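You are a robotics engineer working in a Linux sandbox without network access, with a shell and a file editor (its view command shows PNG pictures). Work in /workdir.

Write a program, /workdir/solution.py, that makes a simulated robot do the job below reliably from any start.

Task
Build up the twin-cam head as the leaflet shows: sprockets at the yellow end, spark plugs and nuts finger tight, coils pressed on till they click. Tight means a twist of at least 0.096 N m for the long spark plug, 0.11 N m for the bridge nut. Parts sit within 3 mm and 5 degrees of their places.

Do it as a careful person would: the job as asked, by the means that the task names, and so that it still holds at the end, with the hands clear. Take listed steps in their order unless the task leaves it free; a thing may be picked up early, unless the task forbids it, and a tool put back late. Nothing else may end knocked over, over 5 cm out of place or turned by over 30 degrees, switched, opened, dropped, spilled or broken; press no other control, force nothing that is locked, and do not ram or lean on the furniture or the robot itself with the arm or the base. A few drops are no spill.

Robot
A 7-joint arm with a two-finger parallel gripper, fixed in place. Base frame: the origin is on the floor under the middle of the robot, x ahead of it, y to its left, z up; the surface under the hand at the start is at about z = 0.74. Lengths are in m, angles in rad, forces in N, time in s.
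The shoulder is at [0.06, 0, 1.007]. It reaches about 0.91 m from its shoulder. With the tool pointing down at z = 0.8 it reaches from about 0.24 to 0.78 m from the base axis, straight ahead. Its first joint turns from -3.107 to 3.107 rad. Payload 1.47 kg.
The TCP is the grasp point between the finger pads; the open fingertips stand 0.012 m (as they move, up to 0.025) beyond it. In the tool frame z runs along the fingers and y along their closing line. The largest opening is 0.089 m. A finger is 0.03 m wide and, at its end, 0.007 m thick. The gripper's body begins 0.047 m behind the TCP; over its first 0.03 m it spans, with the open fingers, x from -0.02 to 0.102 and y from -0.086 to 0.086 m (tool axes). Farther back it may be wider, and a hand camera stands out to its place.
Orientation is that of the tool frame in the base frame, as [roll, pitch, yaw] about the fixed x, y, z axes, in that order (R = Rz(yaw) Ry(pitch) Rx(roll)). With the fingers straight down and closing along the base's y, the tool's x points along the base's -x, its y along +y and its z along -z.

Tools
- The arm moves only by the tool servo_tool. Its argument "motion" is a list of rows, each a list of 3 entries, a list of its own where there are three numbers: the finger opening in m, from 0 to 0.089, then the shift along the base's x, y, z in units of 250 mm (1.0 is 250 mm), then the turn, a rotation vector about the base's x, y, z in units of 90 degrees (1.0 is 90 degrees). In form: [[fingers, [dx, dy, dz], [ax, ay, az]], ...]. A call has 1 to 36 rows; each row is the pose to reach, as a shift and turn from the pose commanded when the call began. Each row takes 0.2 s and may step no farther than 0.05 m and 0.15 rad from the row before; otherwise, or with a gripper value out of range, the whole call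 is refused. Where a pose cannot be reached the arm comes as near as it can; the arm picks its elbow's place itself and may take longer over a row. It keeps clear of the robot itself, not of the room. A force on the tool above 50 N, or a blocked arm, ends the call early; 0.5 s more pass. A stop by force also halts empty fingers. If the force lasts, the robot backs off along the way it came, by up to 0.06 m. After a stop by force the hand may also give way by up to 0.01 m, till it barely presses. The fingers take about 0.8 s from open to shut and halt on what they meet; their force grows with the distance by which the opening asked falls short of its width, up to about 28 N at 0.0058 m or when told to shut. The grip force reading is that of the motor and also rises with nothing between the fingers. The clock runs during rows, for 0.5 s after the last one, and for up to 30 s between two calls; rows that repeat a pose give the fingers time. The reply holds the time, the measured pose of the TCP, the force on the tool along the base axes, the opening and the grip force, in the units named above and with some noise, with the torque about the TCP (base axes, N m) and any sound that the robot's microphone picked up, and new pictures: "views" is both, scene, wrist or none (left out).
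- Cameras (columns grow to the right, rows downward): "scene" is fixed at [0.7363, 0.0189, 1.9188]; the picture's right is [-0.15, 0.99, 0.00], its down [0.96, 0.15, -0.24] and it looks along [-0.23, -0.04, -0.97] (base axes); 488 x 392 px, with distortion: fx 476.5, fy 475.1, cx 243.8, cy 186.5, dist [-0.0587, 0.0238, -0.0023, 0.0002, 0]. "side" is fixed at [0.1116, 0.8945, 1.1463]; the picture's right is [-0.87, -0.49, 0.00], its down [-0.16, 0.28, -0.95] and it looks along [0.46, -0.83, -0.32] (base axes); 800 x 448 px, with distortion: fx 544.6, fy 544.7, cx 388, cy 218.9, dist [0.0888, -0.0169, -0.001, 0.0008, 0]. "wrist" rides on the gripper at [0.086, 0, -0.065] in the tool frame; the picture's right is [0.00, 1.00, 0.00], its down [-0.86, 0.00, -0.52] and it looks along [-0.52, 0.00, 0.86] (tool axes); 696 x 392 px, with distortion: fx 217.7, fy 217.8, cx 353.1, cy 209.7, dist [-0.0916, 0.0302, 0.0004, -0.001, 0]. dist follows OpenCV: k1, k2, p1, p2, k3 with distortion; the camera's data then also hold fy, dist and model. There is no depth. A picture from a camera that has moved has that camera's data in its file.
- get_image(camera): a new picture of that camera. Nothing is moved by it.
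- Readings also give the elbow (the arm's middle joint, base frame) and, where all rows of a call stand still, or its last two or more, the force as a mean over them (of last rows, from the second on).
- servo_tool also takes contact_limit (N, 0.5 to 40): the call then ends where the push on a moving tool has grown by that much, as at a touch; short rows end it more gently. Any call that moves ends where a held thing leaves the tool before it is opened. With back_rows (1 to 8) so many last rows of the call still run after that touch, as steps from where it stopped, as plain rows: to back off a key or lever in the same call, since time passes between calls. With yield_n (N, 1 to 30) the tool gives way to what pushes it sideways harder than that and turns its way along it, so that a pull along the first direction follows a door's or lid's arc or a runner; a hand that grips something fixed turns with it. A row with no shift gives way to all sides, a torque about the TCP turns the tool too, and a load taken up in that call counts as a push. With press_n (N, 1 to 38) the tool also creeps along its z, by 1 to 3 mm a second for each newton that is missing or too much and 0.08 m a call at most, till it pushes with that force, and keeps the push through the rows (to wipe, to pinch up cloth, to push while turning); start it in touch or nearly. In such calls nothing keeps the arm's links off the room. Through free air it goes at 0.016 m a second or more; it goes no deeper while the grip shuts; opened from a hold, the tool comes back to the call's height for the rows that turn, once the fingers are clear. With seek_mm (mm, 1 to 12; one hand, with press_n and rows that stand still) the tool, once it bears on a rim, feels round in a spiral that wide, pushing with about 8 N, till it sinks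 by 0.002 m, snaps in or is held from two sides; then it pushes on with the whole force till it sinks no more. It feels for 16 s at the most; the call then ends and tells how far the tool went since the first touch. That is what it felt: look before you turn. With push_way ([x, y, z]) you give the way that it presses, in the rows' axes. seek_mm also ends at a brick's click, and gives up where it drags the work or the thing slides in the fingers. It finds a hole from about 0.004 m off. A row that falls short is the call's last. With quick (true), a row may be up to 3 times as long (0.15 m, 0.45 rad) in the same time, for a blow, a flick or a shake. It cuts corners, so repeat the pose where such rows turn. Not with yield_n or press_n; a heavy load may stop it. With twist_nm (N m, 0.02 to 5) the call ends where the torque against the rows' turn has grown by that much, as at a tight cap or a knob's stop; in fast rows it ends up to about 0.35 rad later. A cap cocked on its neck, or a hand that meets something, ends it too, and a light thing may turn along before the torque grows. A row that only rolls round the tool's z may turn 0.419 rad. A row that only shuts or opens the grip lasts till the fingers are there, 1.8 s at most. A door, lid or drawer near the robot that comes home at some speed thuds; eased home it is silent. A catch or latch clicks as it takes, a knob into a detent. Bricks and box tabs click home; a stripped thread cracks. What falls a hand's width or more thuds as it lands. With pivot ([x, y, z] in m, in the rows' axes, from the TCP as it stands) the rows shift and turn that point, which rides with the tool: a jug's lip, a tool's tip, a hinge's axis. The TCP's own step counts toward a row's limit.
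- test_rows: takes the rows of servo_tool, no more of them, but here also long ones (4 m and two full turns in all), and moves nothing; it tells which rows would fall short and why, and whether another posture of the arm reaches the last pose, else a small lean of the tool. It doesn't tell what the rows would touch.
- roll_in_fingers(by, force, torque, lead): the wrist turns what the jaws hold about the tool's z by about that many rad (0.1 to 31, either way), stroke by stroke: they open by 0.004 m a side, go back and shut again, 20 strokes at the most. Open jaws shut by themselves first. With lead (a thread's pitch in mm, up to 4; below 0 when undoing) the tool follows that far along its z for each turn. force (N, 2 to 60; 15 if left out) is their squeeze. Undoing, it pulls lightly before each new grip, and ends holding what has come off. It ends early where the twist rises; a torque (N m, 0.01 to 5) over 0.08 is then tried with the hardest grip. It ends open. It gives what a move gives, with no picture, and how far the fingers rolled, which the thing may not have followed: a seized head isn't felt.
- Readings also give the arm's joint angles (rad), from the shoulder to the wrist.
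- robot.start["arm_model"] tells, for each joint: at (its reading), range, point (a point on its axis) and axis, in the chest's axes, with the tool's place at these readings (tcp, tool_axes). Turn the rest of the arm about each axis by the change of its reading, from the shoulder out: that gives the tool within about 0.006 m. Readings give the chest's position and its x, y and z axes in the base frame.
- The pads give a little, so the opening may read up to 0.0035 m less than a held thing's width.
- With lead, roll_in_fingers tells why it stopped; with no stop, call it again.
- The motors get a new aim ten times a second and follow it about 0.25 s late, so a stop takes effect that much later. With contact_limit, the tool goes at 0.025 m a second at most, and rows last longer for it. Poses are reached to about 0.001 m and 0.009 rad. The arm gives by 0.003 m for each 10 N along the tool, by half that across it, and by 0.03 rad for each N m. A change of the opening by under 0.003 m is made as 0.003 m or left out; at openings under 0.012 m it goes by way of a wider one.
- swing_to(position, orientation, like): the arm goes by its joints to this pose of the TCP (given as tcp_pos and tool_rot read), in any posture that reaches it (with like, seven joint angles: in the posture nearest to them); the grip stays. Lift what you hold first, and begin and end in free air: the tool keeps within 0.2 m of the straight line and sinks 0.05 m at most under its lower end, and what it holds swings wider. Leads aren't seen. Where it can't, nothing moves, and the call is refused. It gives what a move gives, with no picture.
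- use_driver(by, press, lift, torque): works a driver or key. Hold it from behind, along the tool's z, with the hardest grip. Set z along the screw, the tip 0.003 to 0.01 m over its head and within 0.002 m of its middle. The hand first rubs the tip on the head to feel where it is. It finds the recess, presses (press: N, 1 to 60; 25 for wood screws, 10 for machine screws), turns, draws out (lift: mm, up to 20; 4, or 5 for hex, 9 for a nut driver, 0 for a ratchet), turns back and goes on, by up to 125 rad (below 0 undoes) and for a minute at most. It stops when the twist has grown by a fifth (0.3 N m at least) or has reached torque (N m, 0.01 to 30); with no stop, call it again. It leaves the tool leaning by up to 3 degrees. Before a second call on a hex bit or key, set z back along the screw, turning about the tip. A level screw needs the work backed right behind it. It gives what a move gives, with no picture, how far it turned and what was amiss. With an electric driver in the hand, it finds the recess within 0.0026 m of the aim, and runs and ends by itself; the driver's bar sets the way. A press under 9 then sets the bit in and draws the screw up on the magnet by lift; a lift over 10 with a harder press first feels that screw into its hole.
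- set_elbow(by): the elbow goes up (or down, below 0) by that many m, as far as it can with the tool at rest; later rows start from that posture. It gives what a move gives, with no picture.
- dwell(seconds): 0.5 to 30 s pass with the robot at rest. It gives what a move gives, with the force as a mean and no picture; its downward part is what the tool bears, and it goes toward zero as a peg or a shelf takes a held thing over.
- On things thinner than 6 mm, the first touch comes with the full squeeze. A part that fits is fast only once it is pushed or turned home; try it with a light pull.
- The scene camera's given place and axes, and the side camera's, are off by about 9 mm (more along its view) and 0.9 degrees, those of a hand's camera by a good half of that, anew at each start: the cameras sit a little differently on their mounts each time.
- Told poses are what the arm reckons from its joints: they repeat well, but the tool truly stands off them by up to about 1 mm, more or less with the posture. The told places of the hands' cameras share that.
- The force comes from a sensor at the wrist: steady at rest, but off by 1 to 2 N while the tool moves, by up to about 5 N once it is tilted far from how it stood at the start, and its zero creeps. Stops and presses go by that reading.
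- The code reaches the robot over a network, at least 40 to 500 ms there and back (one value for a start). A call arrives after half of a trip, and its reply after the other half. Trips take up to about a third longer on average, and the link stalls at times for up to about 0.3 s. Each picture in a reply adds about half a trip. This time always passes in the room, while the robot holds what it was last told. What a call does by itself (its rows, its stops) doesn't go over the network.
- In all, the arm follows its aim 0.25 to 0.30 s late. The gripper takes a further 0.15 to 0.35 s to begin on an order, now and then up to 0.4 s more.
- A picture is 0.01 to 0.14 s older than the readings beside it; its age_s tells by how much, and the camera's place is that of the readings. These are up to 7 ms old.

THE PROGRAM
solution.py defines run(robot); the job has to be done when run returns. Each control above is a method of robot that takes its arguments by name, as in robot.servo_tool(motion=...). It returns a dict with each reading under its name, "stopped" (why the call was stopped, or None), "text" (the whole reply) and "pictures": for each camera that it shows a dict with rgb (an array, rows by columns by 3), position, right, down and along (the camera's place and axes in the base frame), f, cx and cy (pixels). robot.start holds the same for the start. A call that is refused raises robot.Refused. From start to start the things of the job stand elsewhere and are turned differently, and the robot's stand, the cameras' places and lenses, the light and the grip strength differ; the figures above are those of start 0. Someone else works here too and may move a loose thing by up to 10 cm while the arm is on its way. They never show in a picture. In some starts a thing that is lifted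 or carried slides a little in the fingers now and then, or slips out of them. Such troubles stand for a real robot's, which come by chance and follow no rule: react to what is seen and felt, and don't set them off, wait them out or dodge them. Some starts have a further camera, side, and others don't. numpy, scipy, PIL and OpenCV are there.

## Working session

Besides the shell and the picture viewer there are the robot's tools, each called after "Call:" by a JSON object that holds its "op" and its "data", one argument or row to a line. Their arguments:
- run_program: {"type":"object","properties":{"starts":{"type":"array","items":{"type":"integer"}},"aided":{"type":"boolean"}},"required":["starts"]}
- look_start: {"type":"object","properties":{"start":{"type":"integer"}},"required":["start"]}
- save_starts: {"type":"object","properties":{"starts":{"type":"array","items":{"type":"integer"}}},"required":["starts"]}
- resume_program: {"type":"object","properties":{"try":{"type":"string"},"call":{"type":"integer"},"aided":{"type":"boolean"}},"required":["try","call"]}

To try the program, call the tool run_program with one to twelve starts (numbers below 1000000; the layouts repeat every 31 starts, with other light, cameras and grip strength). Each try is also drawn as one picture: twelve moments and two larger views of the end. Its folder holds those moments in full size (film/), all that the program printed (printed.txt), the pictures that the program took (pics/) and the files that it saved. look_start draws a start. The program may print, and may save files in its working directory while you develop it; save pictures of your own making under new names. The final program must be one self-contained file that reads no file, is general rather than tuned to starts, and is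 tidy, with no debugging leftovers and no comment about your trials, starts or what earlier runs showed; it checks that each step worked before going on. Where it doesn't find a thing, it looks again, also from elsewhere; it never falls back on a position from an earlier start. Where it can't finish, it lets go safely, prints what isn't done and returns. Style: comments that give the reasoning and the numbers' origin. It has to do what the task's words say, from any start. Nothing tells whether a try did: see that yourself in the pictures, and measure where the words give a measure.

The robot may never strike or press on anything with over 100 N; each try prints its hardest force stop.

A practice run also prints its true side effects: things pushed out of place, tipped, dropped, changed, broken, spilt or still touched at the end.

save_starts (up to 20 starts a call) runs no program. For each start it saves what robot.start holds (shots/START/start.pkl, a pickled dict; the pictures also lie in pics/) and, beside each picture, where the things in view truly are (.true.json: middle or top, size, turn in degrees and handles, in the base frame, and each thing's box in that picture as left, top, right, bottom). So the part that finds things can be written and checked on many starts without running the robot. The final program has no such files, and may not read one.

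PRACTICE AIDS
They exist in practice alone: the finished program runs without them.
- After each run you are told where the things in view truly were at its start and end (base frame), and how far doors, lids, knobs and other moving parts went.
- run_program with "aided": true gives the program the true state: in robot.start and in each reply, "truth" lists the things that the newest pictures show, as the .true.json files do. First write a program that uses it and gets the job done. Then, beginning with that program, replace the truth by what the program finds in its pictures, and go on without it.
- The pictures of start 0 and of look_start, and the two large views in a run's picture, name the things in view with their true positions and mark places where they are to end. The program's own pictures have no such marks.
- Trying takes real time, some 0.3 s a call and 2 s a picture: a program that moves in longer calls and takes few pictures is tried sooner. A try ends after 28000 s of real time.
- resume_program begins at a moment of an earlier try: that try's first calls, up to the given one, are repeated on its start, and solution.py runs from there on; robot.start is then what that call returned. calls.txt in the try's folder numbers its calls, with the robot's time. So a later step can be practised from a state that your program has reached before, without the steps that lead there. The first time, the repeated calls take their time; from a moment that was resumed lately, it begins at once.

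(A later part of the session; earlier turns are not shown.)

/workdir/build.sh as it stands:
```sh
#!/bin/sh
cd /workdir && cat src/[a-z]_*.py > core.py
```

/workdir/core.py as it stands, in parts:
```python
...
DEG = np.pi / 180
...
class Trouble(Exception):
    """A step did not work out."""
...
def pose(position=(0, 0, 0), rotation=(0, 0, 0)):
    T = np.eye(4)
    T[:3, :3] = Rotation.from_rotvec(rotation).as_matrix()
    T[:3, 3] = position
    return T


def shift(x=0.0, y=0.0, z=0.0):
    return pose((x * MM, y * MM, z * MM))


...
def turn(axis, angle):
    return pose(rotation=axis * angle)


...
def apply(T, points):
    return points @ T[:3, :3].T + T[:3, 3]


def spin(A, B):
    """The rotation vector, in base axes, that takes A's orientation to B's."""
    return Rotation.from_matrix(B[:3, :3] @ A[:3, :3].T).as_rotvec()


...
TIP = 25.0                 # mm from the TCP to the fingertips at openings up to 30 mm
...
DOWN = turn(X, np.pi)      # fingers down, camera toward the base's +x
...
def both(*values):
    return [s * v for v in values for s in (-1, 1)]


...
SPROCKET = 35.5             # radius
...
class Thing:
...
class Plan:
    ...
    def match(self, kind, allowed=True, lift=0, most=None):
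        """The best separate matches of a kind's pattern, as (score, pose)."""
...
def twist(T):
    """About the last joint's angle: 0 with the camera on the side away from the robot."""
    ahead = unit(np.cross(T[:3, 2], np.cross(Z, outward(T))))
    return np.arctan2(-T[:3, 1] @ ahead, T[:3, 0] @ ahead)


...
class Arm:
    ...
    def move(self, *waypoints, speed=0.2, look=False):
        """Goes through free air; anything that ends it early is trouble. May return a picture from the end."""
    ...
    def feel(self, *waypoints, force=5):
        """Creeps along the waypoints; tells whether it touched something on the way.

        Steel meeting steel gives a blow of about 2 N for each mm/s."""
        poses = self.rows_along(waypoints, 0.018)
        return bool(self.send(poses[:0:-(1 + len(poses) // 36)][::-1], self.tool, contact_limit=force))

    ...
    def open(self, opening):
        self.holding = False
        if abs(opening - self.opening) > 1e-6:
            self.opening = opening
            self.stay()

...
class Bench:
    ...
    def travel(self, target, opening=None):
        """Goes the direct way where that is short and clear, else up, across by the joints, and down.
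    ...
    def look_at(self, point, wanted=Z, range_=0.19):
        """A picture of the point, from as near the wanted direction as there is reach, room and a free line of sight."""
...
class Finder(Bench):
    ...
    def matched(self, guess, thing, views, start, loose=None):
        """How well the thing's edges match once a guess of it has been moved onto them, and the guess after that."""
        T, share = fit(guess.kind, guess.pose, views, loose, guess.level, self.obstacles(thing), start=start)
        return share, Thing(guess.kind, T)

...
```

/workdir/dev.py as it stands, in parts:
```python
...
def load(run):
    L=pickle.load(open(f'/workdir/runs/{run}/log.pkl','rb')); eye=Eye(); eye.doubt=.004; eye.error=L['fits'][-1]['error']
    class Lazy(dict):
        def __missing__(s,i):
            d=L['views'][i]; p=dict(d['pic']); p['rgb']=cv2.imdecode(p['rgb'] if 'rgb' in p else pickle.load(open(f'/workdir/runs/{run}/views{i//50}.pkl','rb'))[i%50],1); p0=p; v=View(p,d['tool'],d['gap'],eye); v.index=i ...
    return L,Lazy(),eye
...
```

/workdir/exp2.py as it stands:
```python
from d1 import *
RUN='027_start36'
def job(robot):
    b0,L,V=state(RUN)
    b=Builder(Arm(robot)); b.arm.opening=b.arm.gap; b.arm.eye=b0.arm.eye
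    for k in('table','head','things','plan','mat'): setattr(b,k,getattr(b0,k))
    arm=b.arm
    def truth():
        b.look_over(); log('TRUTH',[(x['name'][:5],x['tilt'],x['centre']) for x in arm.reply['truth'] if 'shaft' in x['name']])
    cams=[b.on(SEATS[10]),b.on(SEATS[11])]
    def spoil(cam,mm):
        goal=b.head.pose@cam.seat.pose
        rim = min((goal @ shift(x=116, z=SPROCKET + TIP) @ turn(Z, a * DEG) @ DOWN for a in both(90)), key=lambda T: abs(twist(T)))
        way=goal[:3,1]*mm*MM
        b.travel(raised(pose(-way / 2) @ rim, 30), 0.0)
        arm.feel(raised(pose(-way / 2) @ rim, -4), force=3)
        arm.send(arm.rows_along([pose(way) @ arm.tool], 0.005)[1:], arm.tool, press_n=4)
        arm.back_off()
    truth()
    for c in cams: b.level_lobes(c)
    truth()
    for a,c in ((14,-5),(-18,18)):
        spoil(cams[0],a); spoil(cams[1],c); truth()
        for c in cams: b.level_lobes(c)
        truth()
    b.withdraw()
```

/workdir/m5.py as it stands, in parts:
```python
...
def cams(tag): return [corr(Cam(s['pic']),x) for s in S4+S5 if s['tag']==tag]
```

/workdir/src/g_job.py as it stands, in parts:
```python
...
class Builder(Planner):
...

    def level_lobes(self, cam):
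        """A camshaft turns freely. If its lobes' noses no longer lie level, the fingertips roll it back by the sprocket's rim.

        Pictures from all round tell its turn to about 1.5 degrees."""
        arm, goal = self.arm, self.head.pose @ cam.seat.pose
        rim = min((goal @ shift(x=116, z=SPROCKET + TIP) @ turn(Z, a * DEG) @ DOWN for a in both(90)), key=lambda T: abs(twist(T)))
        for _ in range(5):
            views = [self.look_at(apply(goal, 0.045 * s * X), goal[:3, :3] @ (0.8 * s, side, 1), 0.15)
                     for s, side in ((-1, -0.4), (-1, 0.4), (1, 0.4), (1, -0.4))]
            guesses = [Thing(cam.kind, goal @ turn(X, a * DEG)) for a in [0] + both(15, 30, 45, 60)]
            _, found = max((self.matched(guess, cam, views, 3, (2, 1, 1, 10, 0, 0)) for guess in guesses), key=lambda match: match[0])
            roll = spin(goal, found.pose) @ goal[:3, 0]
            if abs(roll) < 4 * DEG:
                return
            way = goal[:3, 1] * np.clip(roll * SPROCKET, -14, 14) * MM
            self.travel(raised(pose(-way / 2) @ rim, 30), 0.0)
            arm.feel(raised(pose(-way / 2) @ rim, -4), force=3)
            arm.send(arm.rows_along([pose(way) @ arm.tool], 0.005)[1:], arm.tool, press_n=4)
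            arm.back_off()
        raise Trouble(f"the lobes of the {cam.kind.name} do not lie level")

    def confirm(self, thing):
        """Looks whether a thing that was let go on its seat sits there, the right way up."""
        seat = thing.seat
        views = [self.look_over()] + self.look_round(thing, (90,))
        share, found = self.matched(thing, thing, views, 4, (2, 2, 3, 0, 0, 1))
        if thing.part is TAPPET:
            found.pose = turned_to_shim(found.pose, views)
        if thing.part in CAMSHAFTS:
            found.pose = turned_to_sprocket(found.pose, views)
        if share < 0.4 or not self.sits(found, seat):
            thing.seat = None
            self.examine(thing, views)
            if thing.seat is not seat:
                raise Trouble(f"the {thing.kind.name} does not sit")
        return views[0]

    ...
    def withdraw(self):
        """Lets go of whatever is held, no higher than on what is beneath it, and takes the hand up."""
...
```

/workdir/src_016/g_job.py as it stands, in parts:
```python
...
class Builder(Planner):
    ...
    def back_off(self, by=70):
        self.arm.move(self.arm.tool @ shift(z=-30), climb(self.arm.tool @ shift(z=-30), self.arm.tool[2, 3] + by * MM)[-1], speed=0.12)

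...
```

```bash
cd /workdir && grep -v "  fit" runs/028_start36/log.txt | sed 's/ q \[.*//' | cut -c1-150 | head -60; python3 - <<'E'
from dev import *
L,V,eye=load('028_start36')
fs=[f for f in L['fits'] if f['who']=='level_lobes']
for i in range(0,len(fs),9):
    g=fs[i]['T0']; nm=fs[i]['kind'][2:].lower()
    print(nm,fs[i]['views'],[x['tilt'] for x in L['views'][fs[i]['views'][-1]]['truth'] if nm in x['name']],*[f"{spin(g,f['T'])@g[:3,0]/DEG:.1f}({f['share']:.2f})" for f in fs[i:i+9]])
E
```

```text
    leaflet [0.7315 0.015  0.7409] 6
    tray [0.589  0.2995 0.7409] 90
    cradle [ 0.5545 -0.344   0.7409] 89
    rack [ 0.4095 -0.259   0.7409] -84
    inlet camshaft [ 0.5113 -0.3456  0.7837] -90
    exhaust camshaft [ 0.7068 -0.416   0.7742] 146
    bridge [0.377  0.2158 0.752 ] 148
    bridge [0.4115 0.5264 0.752 ] 23
    coil [ 0.2928 -0.4345  0.7539] -23
    coil [ 0.3176 -0.296   0.7545] 104
    spark plug [ 0.4057 -0.223   0.7888] 0
    spark plug [ 0.3995 -0.1634  0.7887] 0
    tappet [0.5326 0.4943 0.7538] 0
    tappet [0.3763 0.3774 0.7538] 0
    tappet [0.7025 0.2983 0.7536] 0
    tappet [0.6996 0.4441 0.7537] 0
    tappet [0.5053 0.2752 0.754 ] 0
    tappet [0.6413 0.06   0.7541] 0
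    tappet [ 0.6354 -0.0263  0.7536] 0
    tappet [ 0.4019 -0.0577  0.754 ] 0
    nut [0.3131 0.3076 0.7469] 0
    nut [0.4166 0.3824 0.7469] 0
  look 0 look_over 2163 [ 0.4353 -0.0004  0.9609]
TRUTH [('inlet', 0, [0.475, -0.019, 0.847]), ('exhau', 12, [0.565, -0.01, 0.847])]
  look 1 level_lobes 2168 [0.3978 0.0975 0.9393]
  look 2 level_lobes 2175 [0.4759 0.1216 0.9045]
  look 3 level_lobes 2183 [ 0.48   -0.1154  0.9583]
  look 4 level_lobes 2186 [ 0.3981 -0.0985  0.9399]
  look 5 level_lobes 2197 [0.513  0.0837 0.9628]
  look 6 level_lobes 2205 [0.567  0.1219 0.9026]
  look 7 level_lobes 2213 [ 0.5694 -0.1177  0.958 ]
  look 8 level_lobes 2217 [ 0.5135 -0.0845  0.9607]
  stop feel 2230 [0.5694, -0.1163, 0.9077] F [0.4, 0.8, 0.0] g 0.0 stopped in row 10: the force on the tool changed by as much as was asked; the comma
  look 9 level_lobes 2242 [0.5138 0.0834 0.9621]
  look 10 level_lobes 2251 [0.5668 0.1229 0.9032]
  look 11 level_lobes 2259 [ 0.5701 -0.1172  0.957 ]
  look 12 level_lobes 2263 [ 0.5133 -0.0846  0.9611]
  look 13 look_over 2273 [ 0.4345 -0.0003  0.9607]
TRUTH [('inlet', 0, [0.475, -0.019, 0.847]), ('exhau', 0, [0.565, -0.01, 0.847])]
  stop feel 2280 [0.4685, -0.1159, 0.907] F [0.1, 1.0, 0.4] g 0.0 stopped in row 10: the force on the tool changed by as much as was asked; the comman
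  stop feel 2290 [0.5672, -0.1169, 0.9068] F [0.4, 0.8, 1.0] g 0.0 stopped in row 10: the force on the tool changed by as much as was asked; the comma
  look 14 look_over 2298 [ 0.434  -0.      0.9606]
TRUTH [('inlet', 16, [0.475, -0.019, 0.847]), ('exhau', 0, [0.565, -0.01, 0.847])]
  look 15 level_lobes 2303 [0.3978 0.0968 0.9406]
  look 16 level_lobes 2311 [0.4755 0.122  0.9049]
  REFUSED it found no way there; nothing moved [ 0.481 -0.116  1.031] [-0.61 -0.12  0.    2.07  0.    1.14  0.09]
  look 17 level_lobes 2318 [ 0.4811 -0.1155  0.9589]
  look 18 level_lobes 2325 [ 0.3975 -0.0982  0.9398]
  stop feel 2338 [0.4798, -0.1162, 0.9073] F [0.1, 0.6, -0.9] g 0.0 stopped in row 10: the force on the tool changed by as much as was asked; the comm
  look 19 level_lobes 2350 [0.3981 0.0975 0.9391]
  look 20 level_lobes 2355 [0.4759 0.1223 0.9042]
  look 21 level_lobes 2363 [ 0.4807 -0.1163  0.9585]
  look 22 level_lobes 2366 [ 0.3978 -0.0979  0.9395]
  stop feel 2381 [0.4814, -0.1171, 0.9068] F [0.2, 0.9, -0.7] g 0.0 stopped in row 10: the force on the tool changed by as much as was asked; the comm
  look 23 level_lobes 2394 [0.3978 0.0966 0.9399]
  look 24 level_lobes 2398 [0.4751 0.1229 0.9043]
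  look 25 level_lobes 2406 [ 0.4804 -0.1158  0.9582]
  look 26 level_lobes 2409 [ 0.3976 -0.0984  0.9399]
  stop feel 2422 [0.4821, -0.1163, 0.9068] F [0.7, 0.7, -0.4] g 0.0 stopped in row 10: the force on the tool changed by as much as was asked; the comm
  look 27 level_lobes 2435 [0.3975 0.0974 0.9391]
inlet [1, 2, 3, 4] [0] -0.2(0.60) -0.4(0.60) -0.0(0.59) -31.6(0.42) 16.3(0.43) -36.6(0.40) 39.3(0.40) -63.3(0.40) 60.7(0.40)
exhaust [5, 6, 7, 8] [12] -12.3(0.66) -12.4(0.66) -12.1(0.65) -12.6(0.66) 20.5(0.44) -39.3(0.46) 44.9(0.45) -48.5(0.45) 60.6(0.47)
exhaust [9, 10, 11, 12] [0] -0.7(0.66) -0.9(0.66) -0.6(0.66) -1.4(0.62) 15.5(0.43) -51.6(0.44) 39.3(0.40) -53.4(0.43) 59.9(0.43)
inlet [15, 16, 17, 18] [16] -16.2(0.56) -16.4(0.56) -3.2(0.43) -16.6(0.56) 27.7(0.38) -45.8(0.41) 43.3(0.39) -62.1(0.40) 59.3(0.40)
inlet [19, 20, 21, 22] [19] -18.5(0.58) -18.6(0.58) 2.1(0.39) -18.9(0.59) 28.4(0.39) -33.9(0.48) 43.9(0.41) -56.5(0.43) 60.2(0.41)
inlet [23, 24, 25, 26] [20] -19.9(0.57) -20.3(0.57) 0.6(0.39) -20.4(0.57) 28.6(0.39) -21.5(0.56) 38.3(0.40) -51.2(0.41) 59.9(0.40)
inlet [27, 28, 29, 30] [22] -23.2(0.62) -23.3(0.62) -1.7(0.40) -23.4(0.62) 25.6(0.39) -23.6(0.62) 41.1(0.41) -58.6(0.43) 61.2(0.41)
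inlet [31, 32, 33, 34] [16] -16.8(0.60) -17.0(0.60) -3.8(0.44) -17.3(0.59) 27.1(0.42) -33.0(0.45) 41.9(0.43) -57.5(0.42) 59.4(0.42)
```

```bash
cd /workdir && python3 - <<'E'
s=open('src/g_job.py').read()
i=s.index('    def level_lobes'); j=s.index('    def confirm')
s=s[:i]+'''    def turn_by_sprocket(self, cam, angle):
        """Pinches the sprocket's top 6 mm and leans the hand round with it, within the 18 degrees between nut and bridge."""
        arm, axle = self.arm, self.head.pose @ cam.seat.pose
        pinch = min((shift(x=115, z=SPROCKET - 6 + TIP) @ turn(Z, a * DEG) @ DOWN for a in both(90)), key=lambda T: abs(twist(axle @ T)))
        leans = np.copysign(5 * DEG, cam.seat.pose[1, 3]) + np.linspace(-0.5, 0.5, 9) * np.clip(angle, -18 * DEG, 18 * DEG)
        path = [axle @ turn(X, lean) @ pinch for lean in leans]
        self.travel(path[0] @ shift(z=-30), 0.013)
        if not arm.feel(path[0]):
            arm.open(0.0)
            arm.move(*path[1:])
            arm.open(0.013)
        arm.back_off()

    def level_lobes(self, cam):
        """A camshaft turns freely. If its lobes' noses no longer lie level, which pictures tell to a degree, it is turned back."""
        goal = self.head.pose @ cam.seat.pose
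        guesses = [Thing(cam.kind, goal @ turn(X, a * DEG)) for a in [0] + both(15, 30, 45, 60)]
        for _ in range(6):
            views = [self.look_at(apply(goal, 0.045 * end * X), goal[:3, :3] @ (0.8 * end, side, 1), 0.15)
                     for end, side in ((-1, -0.4), (-1, 0.4), (1, 0.4), (1, -0.4))]
            _, found = max((self.matched(guess, cam, views, 3, (2, 1, 1, 10, 0, 0)) for guess in guesses), key=lambda match: match[0])
            angle = spin(found.pose, goal) @ goal[:3, 0]
            if abs(angle) < 4 * DEG:
                return
            self.turn_by_sprocket(cam, angle)
        raise Trouble(f"the lobes of the {cam.kind.name} do not lie level")

'''+s[j:]
open('src/g_job.py','w').write(s)
s=open('exp2.py').read()
i=s.index('    def spoil'); 
s=s[:i]+'''    truth()
    b.level_lobes(cams[1])
    truth()
    for a in (1,-1):
        for k in range(2):
            for c in cams: b.turn_by_sprocket(c,a)
            truth()
        for c in cams: b.level_lobes(c)
        truth()
    b.withdraw()
'''
open('exp2.py','w').write(s)
E
./build.sh
cat > d22.py <<'E'
from dev import *
for run in sys.argv[1:]:
  L,V,eye=load(run)
  fs=[f for f in L['fits'] if f['who']=='level_lobes']
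  for i in range(0,len(fs),9):
    g=fs[i]['T0']; nm=fs[i]['kind'][2:].lower(); r=[(spin(g,f['T'])@g[:3,0]/DEG,f['share']) for f in fs[i:i+9]]; best=max(r,key=lambda x:x[1])
    print(run,nm,[x['tilt'] for x in L['views'][fs[i]['views'][-1]]['truth'] if nm in x['name']],'best %.1f (%.2f)'%best,'next %.1f (%.2f)'%max([x for x in r if abs(x[0]-best[0])>4],key=lambda x:x[1]))
E
```

```text
(no output)
```

Call:
{"op": "resume_program", "data": {
  "try": "027_start36",
  "call": 897,
  "aided": true
}}

```text
start 36: the program ran to its end; ended at 2879 s after 336 calls; force stops 0; side effects: none; picture: runs/029_start36/film.png
truly, at the start (base frame, m): bucket tappet middle [0.701, 0.444, 0.753], turned -107.0 degrees; bucket tappet middle [0.376, 0.378, 0.753], turned 180.0 degrees; bucket tappet middle [0.641, 0.06, 0.753], turned 120.0 degrees; bucket tappet middle [0.636, -0.025, 0.753], turned -102.0 degrees; bucket tappet middle [0.505, 0.276, 0.753], turned 164.0 degrees; bucket tappet middle [0.401, -0.056, 0.753], turned 156.0 degrees; bucket tappet middle [0.534, 0.494, 0.753], turned 103.0 degrees; bucket tappet middle [0.703, 0.299, 0.753], turned 154.0 degrees; inlet camshaft middle [0.511, -0.363, 0.783], turned -90.0 degrees; exhaust camshaft middle [0.698, -0.411, 0.768], turned 145.0 degrees; cam bridge middle [0.412, 0.526, 0.752], turned 113.0 degrees; cam bridge middle [0.378, 0.216, 0.752], turned -122.0 degrees; long spark plug middle [0.399, -0.163, 0.788], turned -84.0 degrees; long spark plug middle [0.405, -0.223, 0.788], turned -84.0 degrees; pencil coil middle [0.312, -0.298, 0.754], turned -76.0 degrees; pencil coil middle [0.294, -0.428, 0.753], turned 157.0 degrees
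truly, at the end (base frame, m): bucket tappet middle [0.565, -0.058, 0.819], turned 136.0 degrees; bucket tappet middle [0.475, 0.022, 0.819], turned -103.0 degrees; bucket tappet middle [0.475, -0.022, 0.819], turned 164.0 degrees; bucket tappet middle [0.475, -0.058, 0.819], turned -100.0 degrees; bucket tappet middle [0.565, -0.023, 0.819], turned 119.0 degrees; inlet camshaft middle [0.475, -0.019, 0.847], turned -90.0 degrees; exhaust camshaft middle [0.565, -0.01, 0.847], turned -90.0 degrees; cam bridge middle [0.52, -0.093, 0.86], turned 90.0 degrees; cam bridge middle [0.52, 0.091, 0.86], turned -90.0 degrees; long spark plug middle [0.52, -0.04, 0.848], turned -47.0 degrees; pencil coil middle [0.513, 0.04, 0.894], turned -90.0 degrees; pencil coil middle [0.513, -0.04, 0.894], turned -90.0 degrees; bridge nut middle [0.451, -0.092, 0.876], turned -126.0 degrees; bridge nut middle [0.451, 0.092, 0.876], turned 77.0 degrees; bridge nut middle [0.589, 0.092, 0.876], turned -27.0 degrees; bridge nut middle [0.589, -0.092, 0.876], turned -158.0 degrees
```

```bash
cd /workdir && grep "TRUTH\|stop\|REFUSED" runs/029_start36/log.txt | cut -c1-150; python3 d22.py 029_start36
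```

```text
TRUTH [('inlet', 0, [0.475, -0.019, 0.847]), ('exhau', 12, [0.565, -0.01, 0.847])]
TRUTH [('inlet', 0, [0.475, -0.019, 0.847]), ('exhau', 0, [0.565, -0.01, 0.847])]
TRUTH [('inlet', 19, [0.475, -0.019, 0.847]), ('exhau', 19, [0.565, -0.01, 0.847])]
TRUTH [('inlet', 36, [0.475, -0.019, 0.847]), ('exhau', 35, [0.565, -0.01, 0.847])]
TRUTH [('inlet', 0, [0.475, -0.019, 0.847]), ('exhau', 0, [0.565, -0.01, 0.847])]
TRUTH [('inlet', 18, [0.475, -0.019, 0.847]), ('exhau', 18, [0.565, -0.01, 0.847])]
TRUTH [('inlet', 36, [0.475, -0.019, 0.847]), ('exhau', 36, [0.565, -0.01, 0.847])]
TRUTH [('inlet', 2, [0.475, -0.019, 0.847]), ('exhau', 1, [0.565, -0.01, 0.847])]
029_start36 exhaust [12] best -12.1 (0.65) next 60.6 (0.47)
029_start36 exhaust [0] best -0.1 (0.69) next -34.3 (0.48)
029_start36 inlet [36] best 35.3 (0.61) next -70.1 (0.46)
029_start36 inlet [19] best 20.6 (0.61) next 34.2 (0.47)
029_start36 inlet [0] best -0.2 (0.60) next 59.8 (0.43)
029_start36 exhaust [36] best 36.8 (0.66) next 59.1 (0.49)
029_start36 exhaust [19] best 19.5 (0.69) next 34.3 (0.51)
029_start36 exhaust [0] best 0.0 (0.70) next 15.5 (0.47)
029_start36 inlet [36] best -36.6 (0.60) next -59.7 (0.44)
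029_start36 inlet [21] best -21.2 (0.57) next -35.1 (0.47)
029_start36 inlet [3] best -2.9 (0.62) next -32.6 (0.43)
029_start36 exhaust [36] best -35.4 (0.64) next -59.5 (0.48)
029_start36 exhaust [19] best -20.2 (0.70) next -6.5 (0.52)
029_start36 exhaust [1] best -1.6 (0.69) next -52.7 (0.45)
```

```bash
cd /workdir && sed -i 's/\[0\] + both(15, 30, 45, 60)\]/[0] + both(12, 24, 36)]/' src/g_job.py && sed -i 's/,9):/,7):/; s/i+9/i+7/; s/key=lambda x:x\[1\]))$/key=lambda x:x[1],default=(0,0)))/' d22.py && ./build.sh && cp wrapper.py solution.py && grep -n "both(12, 24, 36)" core.py && python3 mock.py 017_start1 | tail -3
```

```text
1963:        guesses = [Thing(cam.kind, goal @ turn(X, a * DEG)) for a in [0] + both(12, 24, 36)]
The head is built up.
sim 1518 real 55
```

Call:
{"op": "run_program", "data": {
  "starts": [39,40,41,43,44,45,46,47],
  "aided": true
}}

```text
start 39: the program ran to its end; ended at 2486 s after 1045 calls; force stops 0; side effects: none; picture: runs/030_start39/film.png
truly, at the start (base frame, m): bucket tappet middle [0.332, 0.285, 0.753], turned 82.0 degrees; bucket tappet middle [0.799, 0.258, 0.753], turned -15.0 degrees; bucket tappet middle [0.682, 0.492, 0.753], turned -171.0 degrees; bucket tappet middle [0.443, 0.434, 0.753], turned -88.0 degrees; bucket tappet middle [0.439, 0.383, 0.753], turned 35.0 degrees; bucket tappet middle [0.372, 0.036, 0.753], turned -78.0 degrees; bucket tappet middle [0.719, 0.125, 0.753], turned -126.0 degrees; bucket tappet middle [0.404, 0.129, 0.753], turned -68.0 degrees; inlet camshaft middle [0.599, -0.338, 0.783], turned -90.0 degrees; exhaust camshaft middle [0.794, -0.384, 0.768], turned -49.0 degrees; cam bridge middle [0.441, 0.215, 0.752], turned -89.0 degrees; cam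 bridge middle [0.469, 0.293, 0.752], turned -92.0 degrees; long spark plug middle [0.396, -0.156, 0.788], turned -76.0 degrees; long spark plug middle [0.41, -0.214, 0.788], turned -76.0 degrees; pencil coil middle [0.389, -0.302, 0.762], turned 140.0 degrees; pencil coil middle [0.509, -0.494, 0.754], turned 161.0 degrees
truly, at the end (base frame, m): bucket tappet middle [0.615, -0.022, 0.819], turned 36.0 degrees; bucket tappet middle [0.525, -0.058, 0.819], turned 46.0 degrees; bucket tappet middle [0.615, -0.058, 0.819], turned 70.0 degrees; bucket tappet middle [0.615, 0.058, 0.819], turned -58.0 degrees; bucket tappet middle [0.525, 0.058, 0.819], turned -86.0 degrees; bucket tappet middle [0.525, 0.022, 0.819], turned -78.0 degrees; bucket tappet middle [0.615, 0.022, 0.819], turned 172.0 degrees; bucket tappet middle [0.525, -0.022, 0.819], turned -82.0 degrees; inlet camshaft middle [0.525, -0.018, 0.847], turned -90.0 degrees; exhaust camshaft middle [0.615, -0.01, 0.847], turned -90.0 degrees; cam bridge middle [0.57, 0.092, 0.86], turned -90.0 degrees; cam bridge middle [0.571, -0.092, 0.86], turned -90.0 degrees; long spark plug middle [0.57, 0.04, 0.848], turned -40.0 degrees; long spark plug middle [0.57, -0.04, 0.848], turned -41.0 degrees; pencil coil middle [0.451, -0.436, 0.754], turned 23.0 degrees; pencil coil middle [0.509, -0.494, 0.754], turned 161.0 degrees
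giving up on the coil
Not done: coil, coil, levelling the cam lobes

start 40: the program ran to its end; ended at 2263 s after 959 calls; force stops 0; side effects: none; picture: runs/030_start40/film.png
truly, at the start (base frame, m): bucket tappet middle [0.714, 0.449, 0.753], turned -73.0 degrees; bucket tappet middle [0.615, 0.437, 0.753], turned 147.0 degrees; bucket tappet middle [0.406, 0.233, 0.753], turned 55.0 degrees; bucket tappet middle [0.417, 0.4, 0.753], turned 25.0 degrees; bucket tappet middle [0.72, 0.312, 0.753], turned -109.0 degrees; bucket tappet middle [0.681, 0.102, 0.753], turned -95.0 degrees; bucket tappet middle [0.372, 0.135, 0.753], turned -17.0 degrees; bucket tappet middle [0.634, 0.018, 0.753], turned 169.0 degrees; inlet camshaft middle [0.56, -0.402, 0.783], turned -93.0 degrees; exhaust camshaft middle [0.651, -0.399, 0.783], turned -93.0 degrees; cam bridge middle [0.473, 0.204, 0.752], turned -13.0 degrees; cam bridge middle [0.338, 0.297, 0.752], turned -174.0 degrees; long spark plug middle [0.352, -0.128, 0.788], turned -85.0 degrees; long spark plug middle [0.358, -0.188, 0.788], turned -85.0 degrees; pencil coil middle [0.317, -0.252, 0.756], turned 159.0 degrees; pencil coil middle [0.364, -0.379, 0.761], turned -85.0 degrees
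truly, at the end (base frame, m): bucket tappet middle [0.565, -0.108, 0.819], turned -177.0 degrees; bucket tappet middle [0.565, 0.008, 0.819], turned 176.0 degrees; bucket tappet middle [0.565, -0.072, 0.819], turned 24.0 degrees; bucket tappet middle [0.475, 0.008, 0.819], turned -95.0 degrees; bucket tappet middle [0.475, -0.108, 0.819], turned 116.0 degrees; bucket tappet middle [0.565, -0.028, 0.819], turned -125.0 degrees; bucket tappet middle [0.475, -0.072, 0.819], turned -48.0 degrees; bucket tappet middle [0.475, -0.028, 0.819], turned 154.0 degrees; inlet camshaft middle [0.475, -0.068, 0.847], turned -90.0 degrees; exhaust camshaft middle [0.565, -0.06, 0.847], turned -90.0 degrees; cam bridge middle [0.52, 0.042, 0.86], turned -90.0 degrees; cam bridge middle [0.521, -0.142, 0.86], turned 90.0 degrees; long spark plug middle [0.52, -0.01, 0.848], turned -48.0 degrees; long spark plug middle [0.52, -0.09, 0.848], turned -64.0 degrees; pencil coil middle [0.514, -0.09, 0.894], turned -90.0 degrees; pencil coil middle [0.514, -0.01, 0.894], turned -90.0 degrees
tappet: the tappet is not where it was expected
The head is built up.

start 41: the program ran to its end; ended at 2922 s after 1099 calls; force stops 0; side effects: none; picture: runs/030_start41/film.png
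truly, at the start (base frame, m): bucket tappet middle [0.748, 0.182, 0.753], turned -52.0 degrees; bucket tappet middle [0.853, 0.079, 0.753], turned 153.0 degrees; bucket tappet middle [0.572, 0.322, 0.753], turned 107.0 degrees; bucket tappet middle [0.491, -0.012, 0.753], turned 164.0 degrees; bucket tappet middle [0.518, 0.304, 0.753], turned 159.0 degrees; bucket tappet middle [0.461, 0.338, 0.753], turned -84.0 degrees; bucket tappet middle [0.702, -0.121, 0.753], turned -97.0 degrees; bucket tappet middle [0.446, 0.174, 0.753], turned -160.0 degrees; inlet camshaft middle [0.6, -0.452, 0.783], turned -92.0 degrees; exhaust camshaft middle [0.69, -0.447, 0.783], turned -92.0 degrees; cam bridge middle [0.416, -0.083, 0.752], turned 3.0 degrees; cam bridge middle [0.473, 0.05, 0.752], turned -85.0 degrees; long spark plug middle [0.438, -0.365, 0.788], turned -105.0 degrees; long spark plug middle [0.423, -0.423, 0.788], turned -105.0 degrees; pencil coil middle [0.458, -0.519, 0.759], turned -15.0 degrees; pencil coil middle [0.395, -0.622, 0.76], turned -105.0 degrees
truly, at the end (base frame, m): bucket tappet middle [0.615, -0.258, 0.819], turned -83.0 degrees; bucket tappet middle [0.525, -0.259, 0.819], turned -49.0 degrees; bucket tappet middle [0.525, -0.142, 0.819], turned 2.0 degrees; bucket tappet middle [0.525, -0.179, 0.819], turned 150.0 degrees; bucket tappet middle [0.615, -0.222, 0.819], turned 129.0 degrees; bucket tappet middle [0.615, -0.143, 0.819], turned -54.0 degrees; bucket tappet middle [0.615, -0.179, 0.819], turned -131.0 degrees; bucket tappet middle [0.525, -0.222, 0.819], turned 110.0 degrees; inlet camshaft middle [0.525, -0.219, 0.847], turned -90.0 degrees; exhaust camshaft middle [0.615, -0.21, 0.847], turned -90.0 degrees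; cam bridge middle [0.57, -0.108, 0.86], turned 90.0 degrees; cam bridge middle [0.57, -0.292, 0.86], turned -90.0 degrees; long spark plug middle [0.57, -0.16, 0.848], turned -64.0 degrees; long spark plug middle [0.57, -0.24, 0.848], turned -82.0 degrees; pencil coil middle [0.458, -0.519, 0.759], turned -14.0 degrees; pencil coil middle [0.395, -0.622, 0.76], turned -104.0 degrees
tappet: it slipped out of the fingers
tappet: it slipped out of the fingers
tappet: it slipped out of the fingers
tappet: it slipped out of the fingers
nut: it slipped out of the fingers
nut: the nut is not where it was expected
nut: there is no way to take the nut
nut: there is no way to take the nut
nut: there is no way to take the nut
nut: there is no way to take the nut
nut: there is no way to take the nut
nut: there is no way to take the nut
nut: there is no way to take the nut
nut: there is no way to take the nut
nut: there is no way to take the nut
nut: there is no way to take the nut
nut: there is no way to take the nut
nut: there is no way to take the nut
giving up on the nut
Not done: nut, coil, coil, levelling the cam lobes

start 43: the program ran to its end; ended at 2242 s after 861 calls; force stops 0; side effects: none; picture: runs/030_start43/film.png
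truly, at the start (base frame, m): bucket tappet middle [0.724, 0.371, 0.753], turned -86.0 degrees; bucket tappet middle [0.545, 0.054, 0.753], turned -103.0 degrees; bucket tappet middle [0.316, 0.239, 0.753], turned 59.0 degrees; bucket tappet middle [0.645, -0.061, 0.753], turned -38.0 degrees; bucket tappet middle [0.435, 0.24, 0.753], turned -177.0 degrees; bucket tappet middle [0.745, 0.169, 0.753], turned -156.0 degrees; bucket tappet middle [0.78, 0.252, 0.753], turned 56.0 degrees; bucket tappet middle [0.639, -0.117, 0.753], turned -96.0 degrees; inlet camshaft middle [0.507, -0.358, 0.783], turned -100.0 degrees; exhaust camshaft middle [0.597, -0.366, 0.783], turned -100.0 degrees; cam bridge middle [0.287, -0.008, 0.752], turned 15.0 degrees; cam bridge middle [0.411, 0.129, 0.752], turned -156.0 degrees; long spark plug middle [0.311, -0.335, 0.788], turned -73.0 degrees; long spark plug middle [0.328, -0.392, 0.788], turned -73.0 degrees; pencil coil middle [0.265, -0.462, 0.754], turned 159.0 degrees; pencil coil middle [0.406, -0.57, 0.76], turned -73.0 degrees
truly, at the end (base frame, m): bucket tappet middle [0.514, -0.158, 0.819], turned 159.0 degrees; bucket tappet middle [0.425, -0.078, 0.819], turned 178.0 degrees; bucket tappet middle [0.515, -0.043, 0.819], turned 89.0 degrees; bucket tappet middle [0.425, -0.122, 0.819], turned 22.0 degrees; bucket tappet middle [0.425, -0.042, 0.819], turned 78.0 degrees; bucket tappet middle [0.515, -0.122, 0.819], turned -171.0 degrees; bucket tappet middle [0.424, -0.158, 0.819], turned -62.0 degrees; bucket tappet middle [0.515, -0.078, 0.819], turned -53.0 degrees; inlet camshaft middle [0.425, -0.118, 0.847], turned -90.0 degrees; exhaust camshaft middle [0.515, -0.11, 0.847], turned -90.0 degrees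; cam bridge middle [0.469, -0.192, 0.86], turned 90.0 degrees; cam bridge middle [0.47, -0.008, 0.86], turned -90.0 degrees; long spark plug middle [0.47, -0.06, 0.848], turned -23.0 degrees; long spark plug middle [0.47, -0.14, 0.848], turned -23.0 degrees; pencil coil middle [0.463, -0.14, 0.894], turned -90.0 degrees; pencil coil middle [0.463, -0.06, 0.894], turned -90.0 degrees
The head is built up.

start 44: the program ran to its end; ended at 2137 s after 903 calls; force stops 0; side effects: none; picture: runs/030_start44/film.png
truly, at the start (base frame, m): bucket tappet middle [0.777, 0.402, 0.753], turned -28.0 degrees; bucket tappet middle [0.565, 0.456, 0.753], turned -17.0 degrees; bucket tappet middle [0.519, 0.177, 0.753], turned 141.0 degrees; bucket tappet middle [0.44, 0.402, 0.753], turned 138.0 degrees; bucket tappet middle [0.369, 0.358, 0.753], turned -49.0 degrees; bucket tappet middle [0.556, 0.356, 0.753], turned 34.0 degrees; bucket tappet middle [0.426, 0.352, 0.753], turned -95.0 degrees; bucket tappet middle [0.728, 0.028, 0.753], turned -123.0 degrees; inlet camshaft middle [0.599, -0.304, 0.783], turned -70.0 degrees; exhaust camshaft middle [0.681, -0.266, 0.783], turned -70.0 degrees; cam bridge middle [0.439, 0.093, 0.752], turned -164.0 degrees; cam bridge middle [0.377, 0.069, 0.752], turned 5.0 degrees; long spark plug middle [0.414, -0.175, 0.788], turned -82.0 degrees; long spark plug middle [0.422, -0.234, 0.788], turned -82.0 degrees; pencil coil middle [0.38, -0.342, 0.754], turned -69.0 degrees; pencil coil middle [0.371, -0.427, 0.754], turned -58.0 degrees
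truly, at the end (base frame, m): bucket tappet middle [0.615, -0.058, 0.819], turned -128.0 degrees; bucket tappet middle [0.525, -0.058, 0.819], turned 13.0 degrees; bucket tappet middle [0.525, 0.022, 0.819], turned 111.0 degrees; bucket tappet middle [0.615, 0.058, 0.819], turned 168.0 degrees; bucket tappet middle [0.525, 0.058, 0.819], turned -169.0 degrees; bucket tappet middle [0.525, -0.022, 0.819], turned 34.0 degrees; bucket tappet middle [0.615, -0.023, 0.819], turned -139.0 degrees; bucket tappet middle [0.615, 0.022, 0.819], turned -79.0 degrees; inlet camshaft middle [0.525, -0.019, 0.847], turned -90.0 degrees; exhaust camshaft middle [0.615, -0.009, 0.847], turned -90.0 degrees; cam bridge middle [0.57, 0.092, 0.86], turned 90.0 degrees; cam bridge middle [0.57, -0.092, 0.86], turned -90.0 degrees; long spark plug middle [0.57, 0.04, 0.848], turned -47.0 degrees; long spark plug middle [0.57, -0.04, 0.848], turned -46.0 degrees; pencil coil middle [0.564, 0.04, 0.894], turned -90.0 degrees; pencil coil middle [0.564, -0.04, 0.894], turned -91.0 degrees
bridge: the bridge has been moved
bridge: the bridge is not where it was expected
The head is built up.

start 45: the program ran to its end; ended at 1011 s after 451 calls; force stops 0; side effects: none; picture: runs/030_start45/film.png
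truly, at the start (base frame, m): bucket tappet middle [0.479, 0.173, 0.753], turned -58.0 degrees; bucket tappet middle [0.484, 0.368, 0.753], turned -34.0 degrees; bucket tappet middle [0.734, 0.081, 0.753], turned -7.0 degrees; bucket tappet middle [0.746, 0.168, 0.753], turned -169.0 degrees; bucket tappet middle [0.771, 0.298, 0.753], turned -169.0 degrees; bucket tappet middle [0.536, 0.424, 0.753], turned -88.0 degrees; bucket tappet middle [0.405, 0.194, 0.753], turned -160.0 degrees; bucket tappet middle [0.744, -0.001, 0.753], turned -16.0 degrees; inlet camshaft middle [0.62, -0.263, 0.783], turned -90.0 degrees; exhaust camshaft middle [0.822, -0.369, 0.764], turned 103.0 degrees; cam bridge middle [0.485, 0.273, 0.752], turned 98.0 degrees; cam bridge middle [0.453, -0.009, 0.752], turned 146.0 degrees; long spark plug middle [0.521, -0.152, 0.788], turned -109.0 degrees; long spark plug middle [0.502, -0.209, 0.788], turned -109.0 degrees; pencil coil middle [0.417, -0.221, 0.754], turned -59.0 degrees; pencil coil middle [0.5, -0.298, 0.764], turned -26.0 degrees
truly, at the end (base frame, m): bucket tappet middle [0.575, 0.072, 0.819], turned -75.0 degrees; bucket tappet middle [0.665, 0.028, 0.819], turned -79.0 degrees; bucket tappet middle [0.734, 0.081, 0.753], turned -7.0 degrees; bucket tappet middle [0.665, 0.072, 0.819], turned 145.0 degrees; bucket tappet middle [0.575, -0.008, 0.819], turned 72.0 degrees; bucket tappet middle [0.575, 0.108, 0.819], turned 152.0 degrees; bucket tappet middle [0.575, 0.028, 0.819], turned 170.0 degrees; bucket tappet middle [0.665, 0.108, 0.819], turned -120.0 degrees; inlet camshaft middle [0.62, -0.263, 0.783], turned -90.0 degrees; exhaust camshaft middle [0.822, -0.369, 0.764], turned 103.0 degrees; cam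 bridge middle [0.485, 0.273, 0.752], turned 98.0 degrees; cam bridge middle [0.453, -0.009, 0.752], turned 146.0 degrees; long spark plug middle [0.62, 0.09, 0.848], turned -72.0 degrees; long spark plug middle [0.62, 0.01, 0.848], turned -73.0 degrees; pencil coil middle [0.417, -0.221, 0.754], turned -59.0 degrees; pencil coil middle [0.5, -0.298, 0.764], turned -26.0 degrees
tappet: there is no way to take the tappet
tappet: there is no way to take the tappet
tappet: there is no way to take the tappet
tappet: there is no way to take the tappet
tappet: there is no way to take the tappet
tappet: there is no way to take the tappet
tappet: there is no way to take the tappet
tappet: there is no way to take the tappet
tappet: there is no way to take the tappet
tappet: there is no way to take the tappet
tappet: there is no way to take the tappet
tappet: there is no way to take the tappet
tappet: there is no way to take the tappet
tappet: there is no way to take the tappet
giving up on the tappet
Not done: tappet, inlet camshaft, exhaust camshaft, bridge, bridge, nut, nut, nut, nut, coil, coil, levelling the cam lobes

start 46: the program ran to its end; ended at 2457 s after 873 calls; force stops 0; side effects: none; picture: runs/030_start46/film.png
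truly, at the start (base frame, m): bucket tappet middle [0.667, 0.113, 0.753], turned 79.0 degrees; bucket tappet middle [0.663, -0.036, 0.753], turned 90.0 degrees; bucket tappet middle [0.442, 0.222, 0.753], turned 133.0 degrees; bucket tappet middle [0.532, 0.514, 0.753], turned -6.0 degrees; bucket tappet middle [0.74, 0.451, 0.753], turned -18.0 degrees; bucket tappet middle [0.768, 0.313, 0.753], turned -8.0 degrees; bucket tappet middle [0.401, 0.436, 0.753], turned 138.0 degrees; bucket tappet middle [0.784, 0.245, 0.753], turned -168.0 degrees; inlet camshaft middle [0.507, -0.346, 0.783], turned -91.0 degrees; exhaust camshaft middle [0.648, -0.29, 0.764], turned 92.0 degrees; cam bridge middle [0.374, -0.027, 0.752], turned 170.0 degrees; cam bridge middle [0.32, 0.077, 0.752], turned 3.0 degrees; long spark plug middle [0.395, -0.2, 0.788], turned -90.0 degrees; long spark plug middle [0.395, -0.26, 0.788], turned -90.0 degrees; pencil coil middle [0.328, -0.299, 0.754], turned -88.0 degrees; pencil coil middle [0.396, -0.465, 0.755], turned -101.0 degrees
truly, at the end (base frame, m): bucket tappet middle [0.565, 0.022, 0.819], turned 17.0 degrees; bucket tappet middle [0.475, 0.022, 0.819], turned 120.0 degrees; bucket tappet middle [0.475, -0.022, 0.819], turned 102.0 degrees; bucket tappet middle [0.475, 0.058, 0.819], turned -126.0 degrees; bucket tappet middle [0.565, -0.058, 0.819], turned -120.0 degrees; bucket tappet middle [0.475, -0.058, 0.819], turned 39.0 degrees; bucket tappet middle [0.565, -0.022, 0.819], turned 92.0 degrees; bucket tappet middle [0.565, 0.058, 0.819], turned -90.0 degrees; inlet camshaft middle [0.475, -0.018, 0.847], turned -90.0 degrees; exhaust camshaft middle [0.565, -0.01, 0.847], turned -90.0 degrees; cam bridge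 middle [0.521, 0.092, 0.86], turned 90.0 degrees; cam bridge middle [0.521, -0.092, 0.86], turned -91.0 degrees; long spark plug middle [0.52, 0.04, 0.848], turned -54.0 degrees; long spark plug middle [0.52, -0.04, 0.848], turned -39.0 degrees; pencil coil middle [0.514, -0.04, 0.894], turned -91.0 degrees; pencil coil middle [0.514, 0.04, 0.894], turned -91.0 degrees
The head is built up.

start 47: the program ran to its end; ended at 2003 s after 875 calls; force stops 0; side effects: none; picture: runs/030_start47/film.png
truly, at the start (base frame, m): bucket tappet middle [0.715, 0.393, 0.753], turned 9.0 degrees; bucket tappet middle [0.69, 0.272, 0.753], turned 29.0 degrees; bucket tappet middle [0.517, 0.499, 0.753], turned -37.0 degrees; bucket tappet middle [0.356, 0.216, 0.753], turned 2.0 degrees; bucket tappet middle [0.333, 0.406, 0.753], turned -80.0 degrees; bucket tappet middle [0.432, 0.265, 0.753], turned 159.0 degrees; bucket tappet middle [0.632, 0.542, 0.753], turned -88.0 degrees; bucket tappet middle [0.368, 0.018, 0.753], turned -56.0 degrees; inlet camshaft middle [0.505, -0.216, 0.783], turned -102.0 degrees; exhaust camshaft middle [0.681, -0.29, 0.768], turned 146.0 degrees; cam bridge middle [0.648, 0.018, 0.752], turned 177.0 degrees; cam bridge middle [0.377, 0.312, 0.752], turned -89.0 degrees; long spark plug middle [0.342, -0.083, 0.788], turned -80.0 degrees; long spark plug middle [0.353, -0.142, 0.788], turned -80.0 degrees; pencil coil middle [0.347, -0.261, 0.764], turned 179.0 degrees; pencil coil middle [0.356, -0.337, 0.754], turned 30.0 degrees
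truly, at the end (base frame, m): bucket tappet middle [0.475, -0.008, 0.819], turned 58.0 degrees; bucket tappet middle [0.565, 0.028, 0.819], turned -16.0 degrees; bucket tappet middle [0.565, 0.108, 0.819], turned -37.0 degrees; bucket tappet middle [0.475, 0.028, 0.819], turned -28.0 degrees; bucket tappet middle [0.475, 0.108, 0.819], turned -36.0 degrees; bucket tappet middle [0.565, 0.072, 0.819], turned 128.0 degrees; bucket tappet middle [0.565, -0.008, 0.819], turned 156.0 degrees; bucket tappet middle [0.475, 0.072, 0.819], turned -40.0 degrees; inlet camshaft middle [0.475, 0.032, 0.847], turned -90.0 degrees; exhaust camshaft middle [0.565, 0.041, 0.847], turned -90.0 degrees; cam bridge middle [0.52, -0.042, 0.86], turned -90.0 degrees; cam bridge middle [0.52, 0.142, 0.86], turned -90.0 degrees; long spark plug middle [0.52, 0.09, 0.848], turned -44.0 degrees; long spark plug middle [0.52, 0.01, 0.848], turned -44.0 degrees; pencil coil middle [0.513, 0.01, 0.894], turned -90.0 degrees; pencil coil middle [0.513, 0.09, 0.894], turned -90.0 degrees
The head is built up.
```

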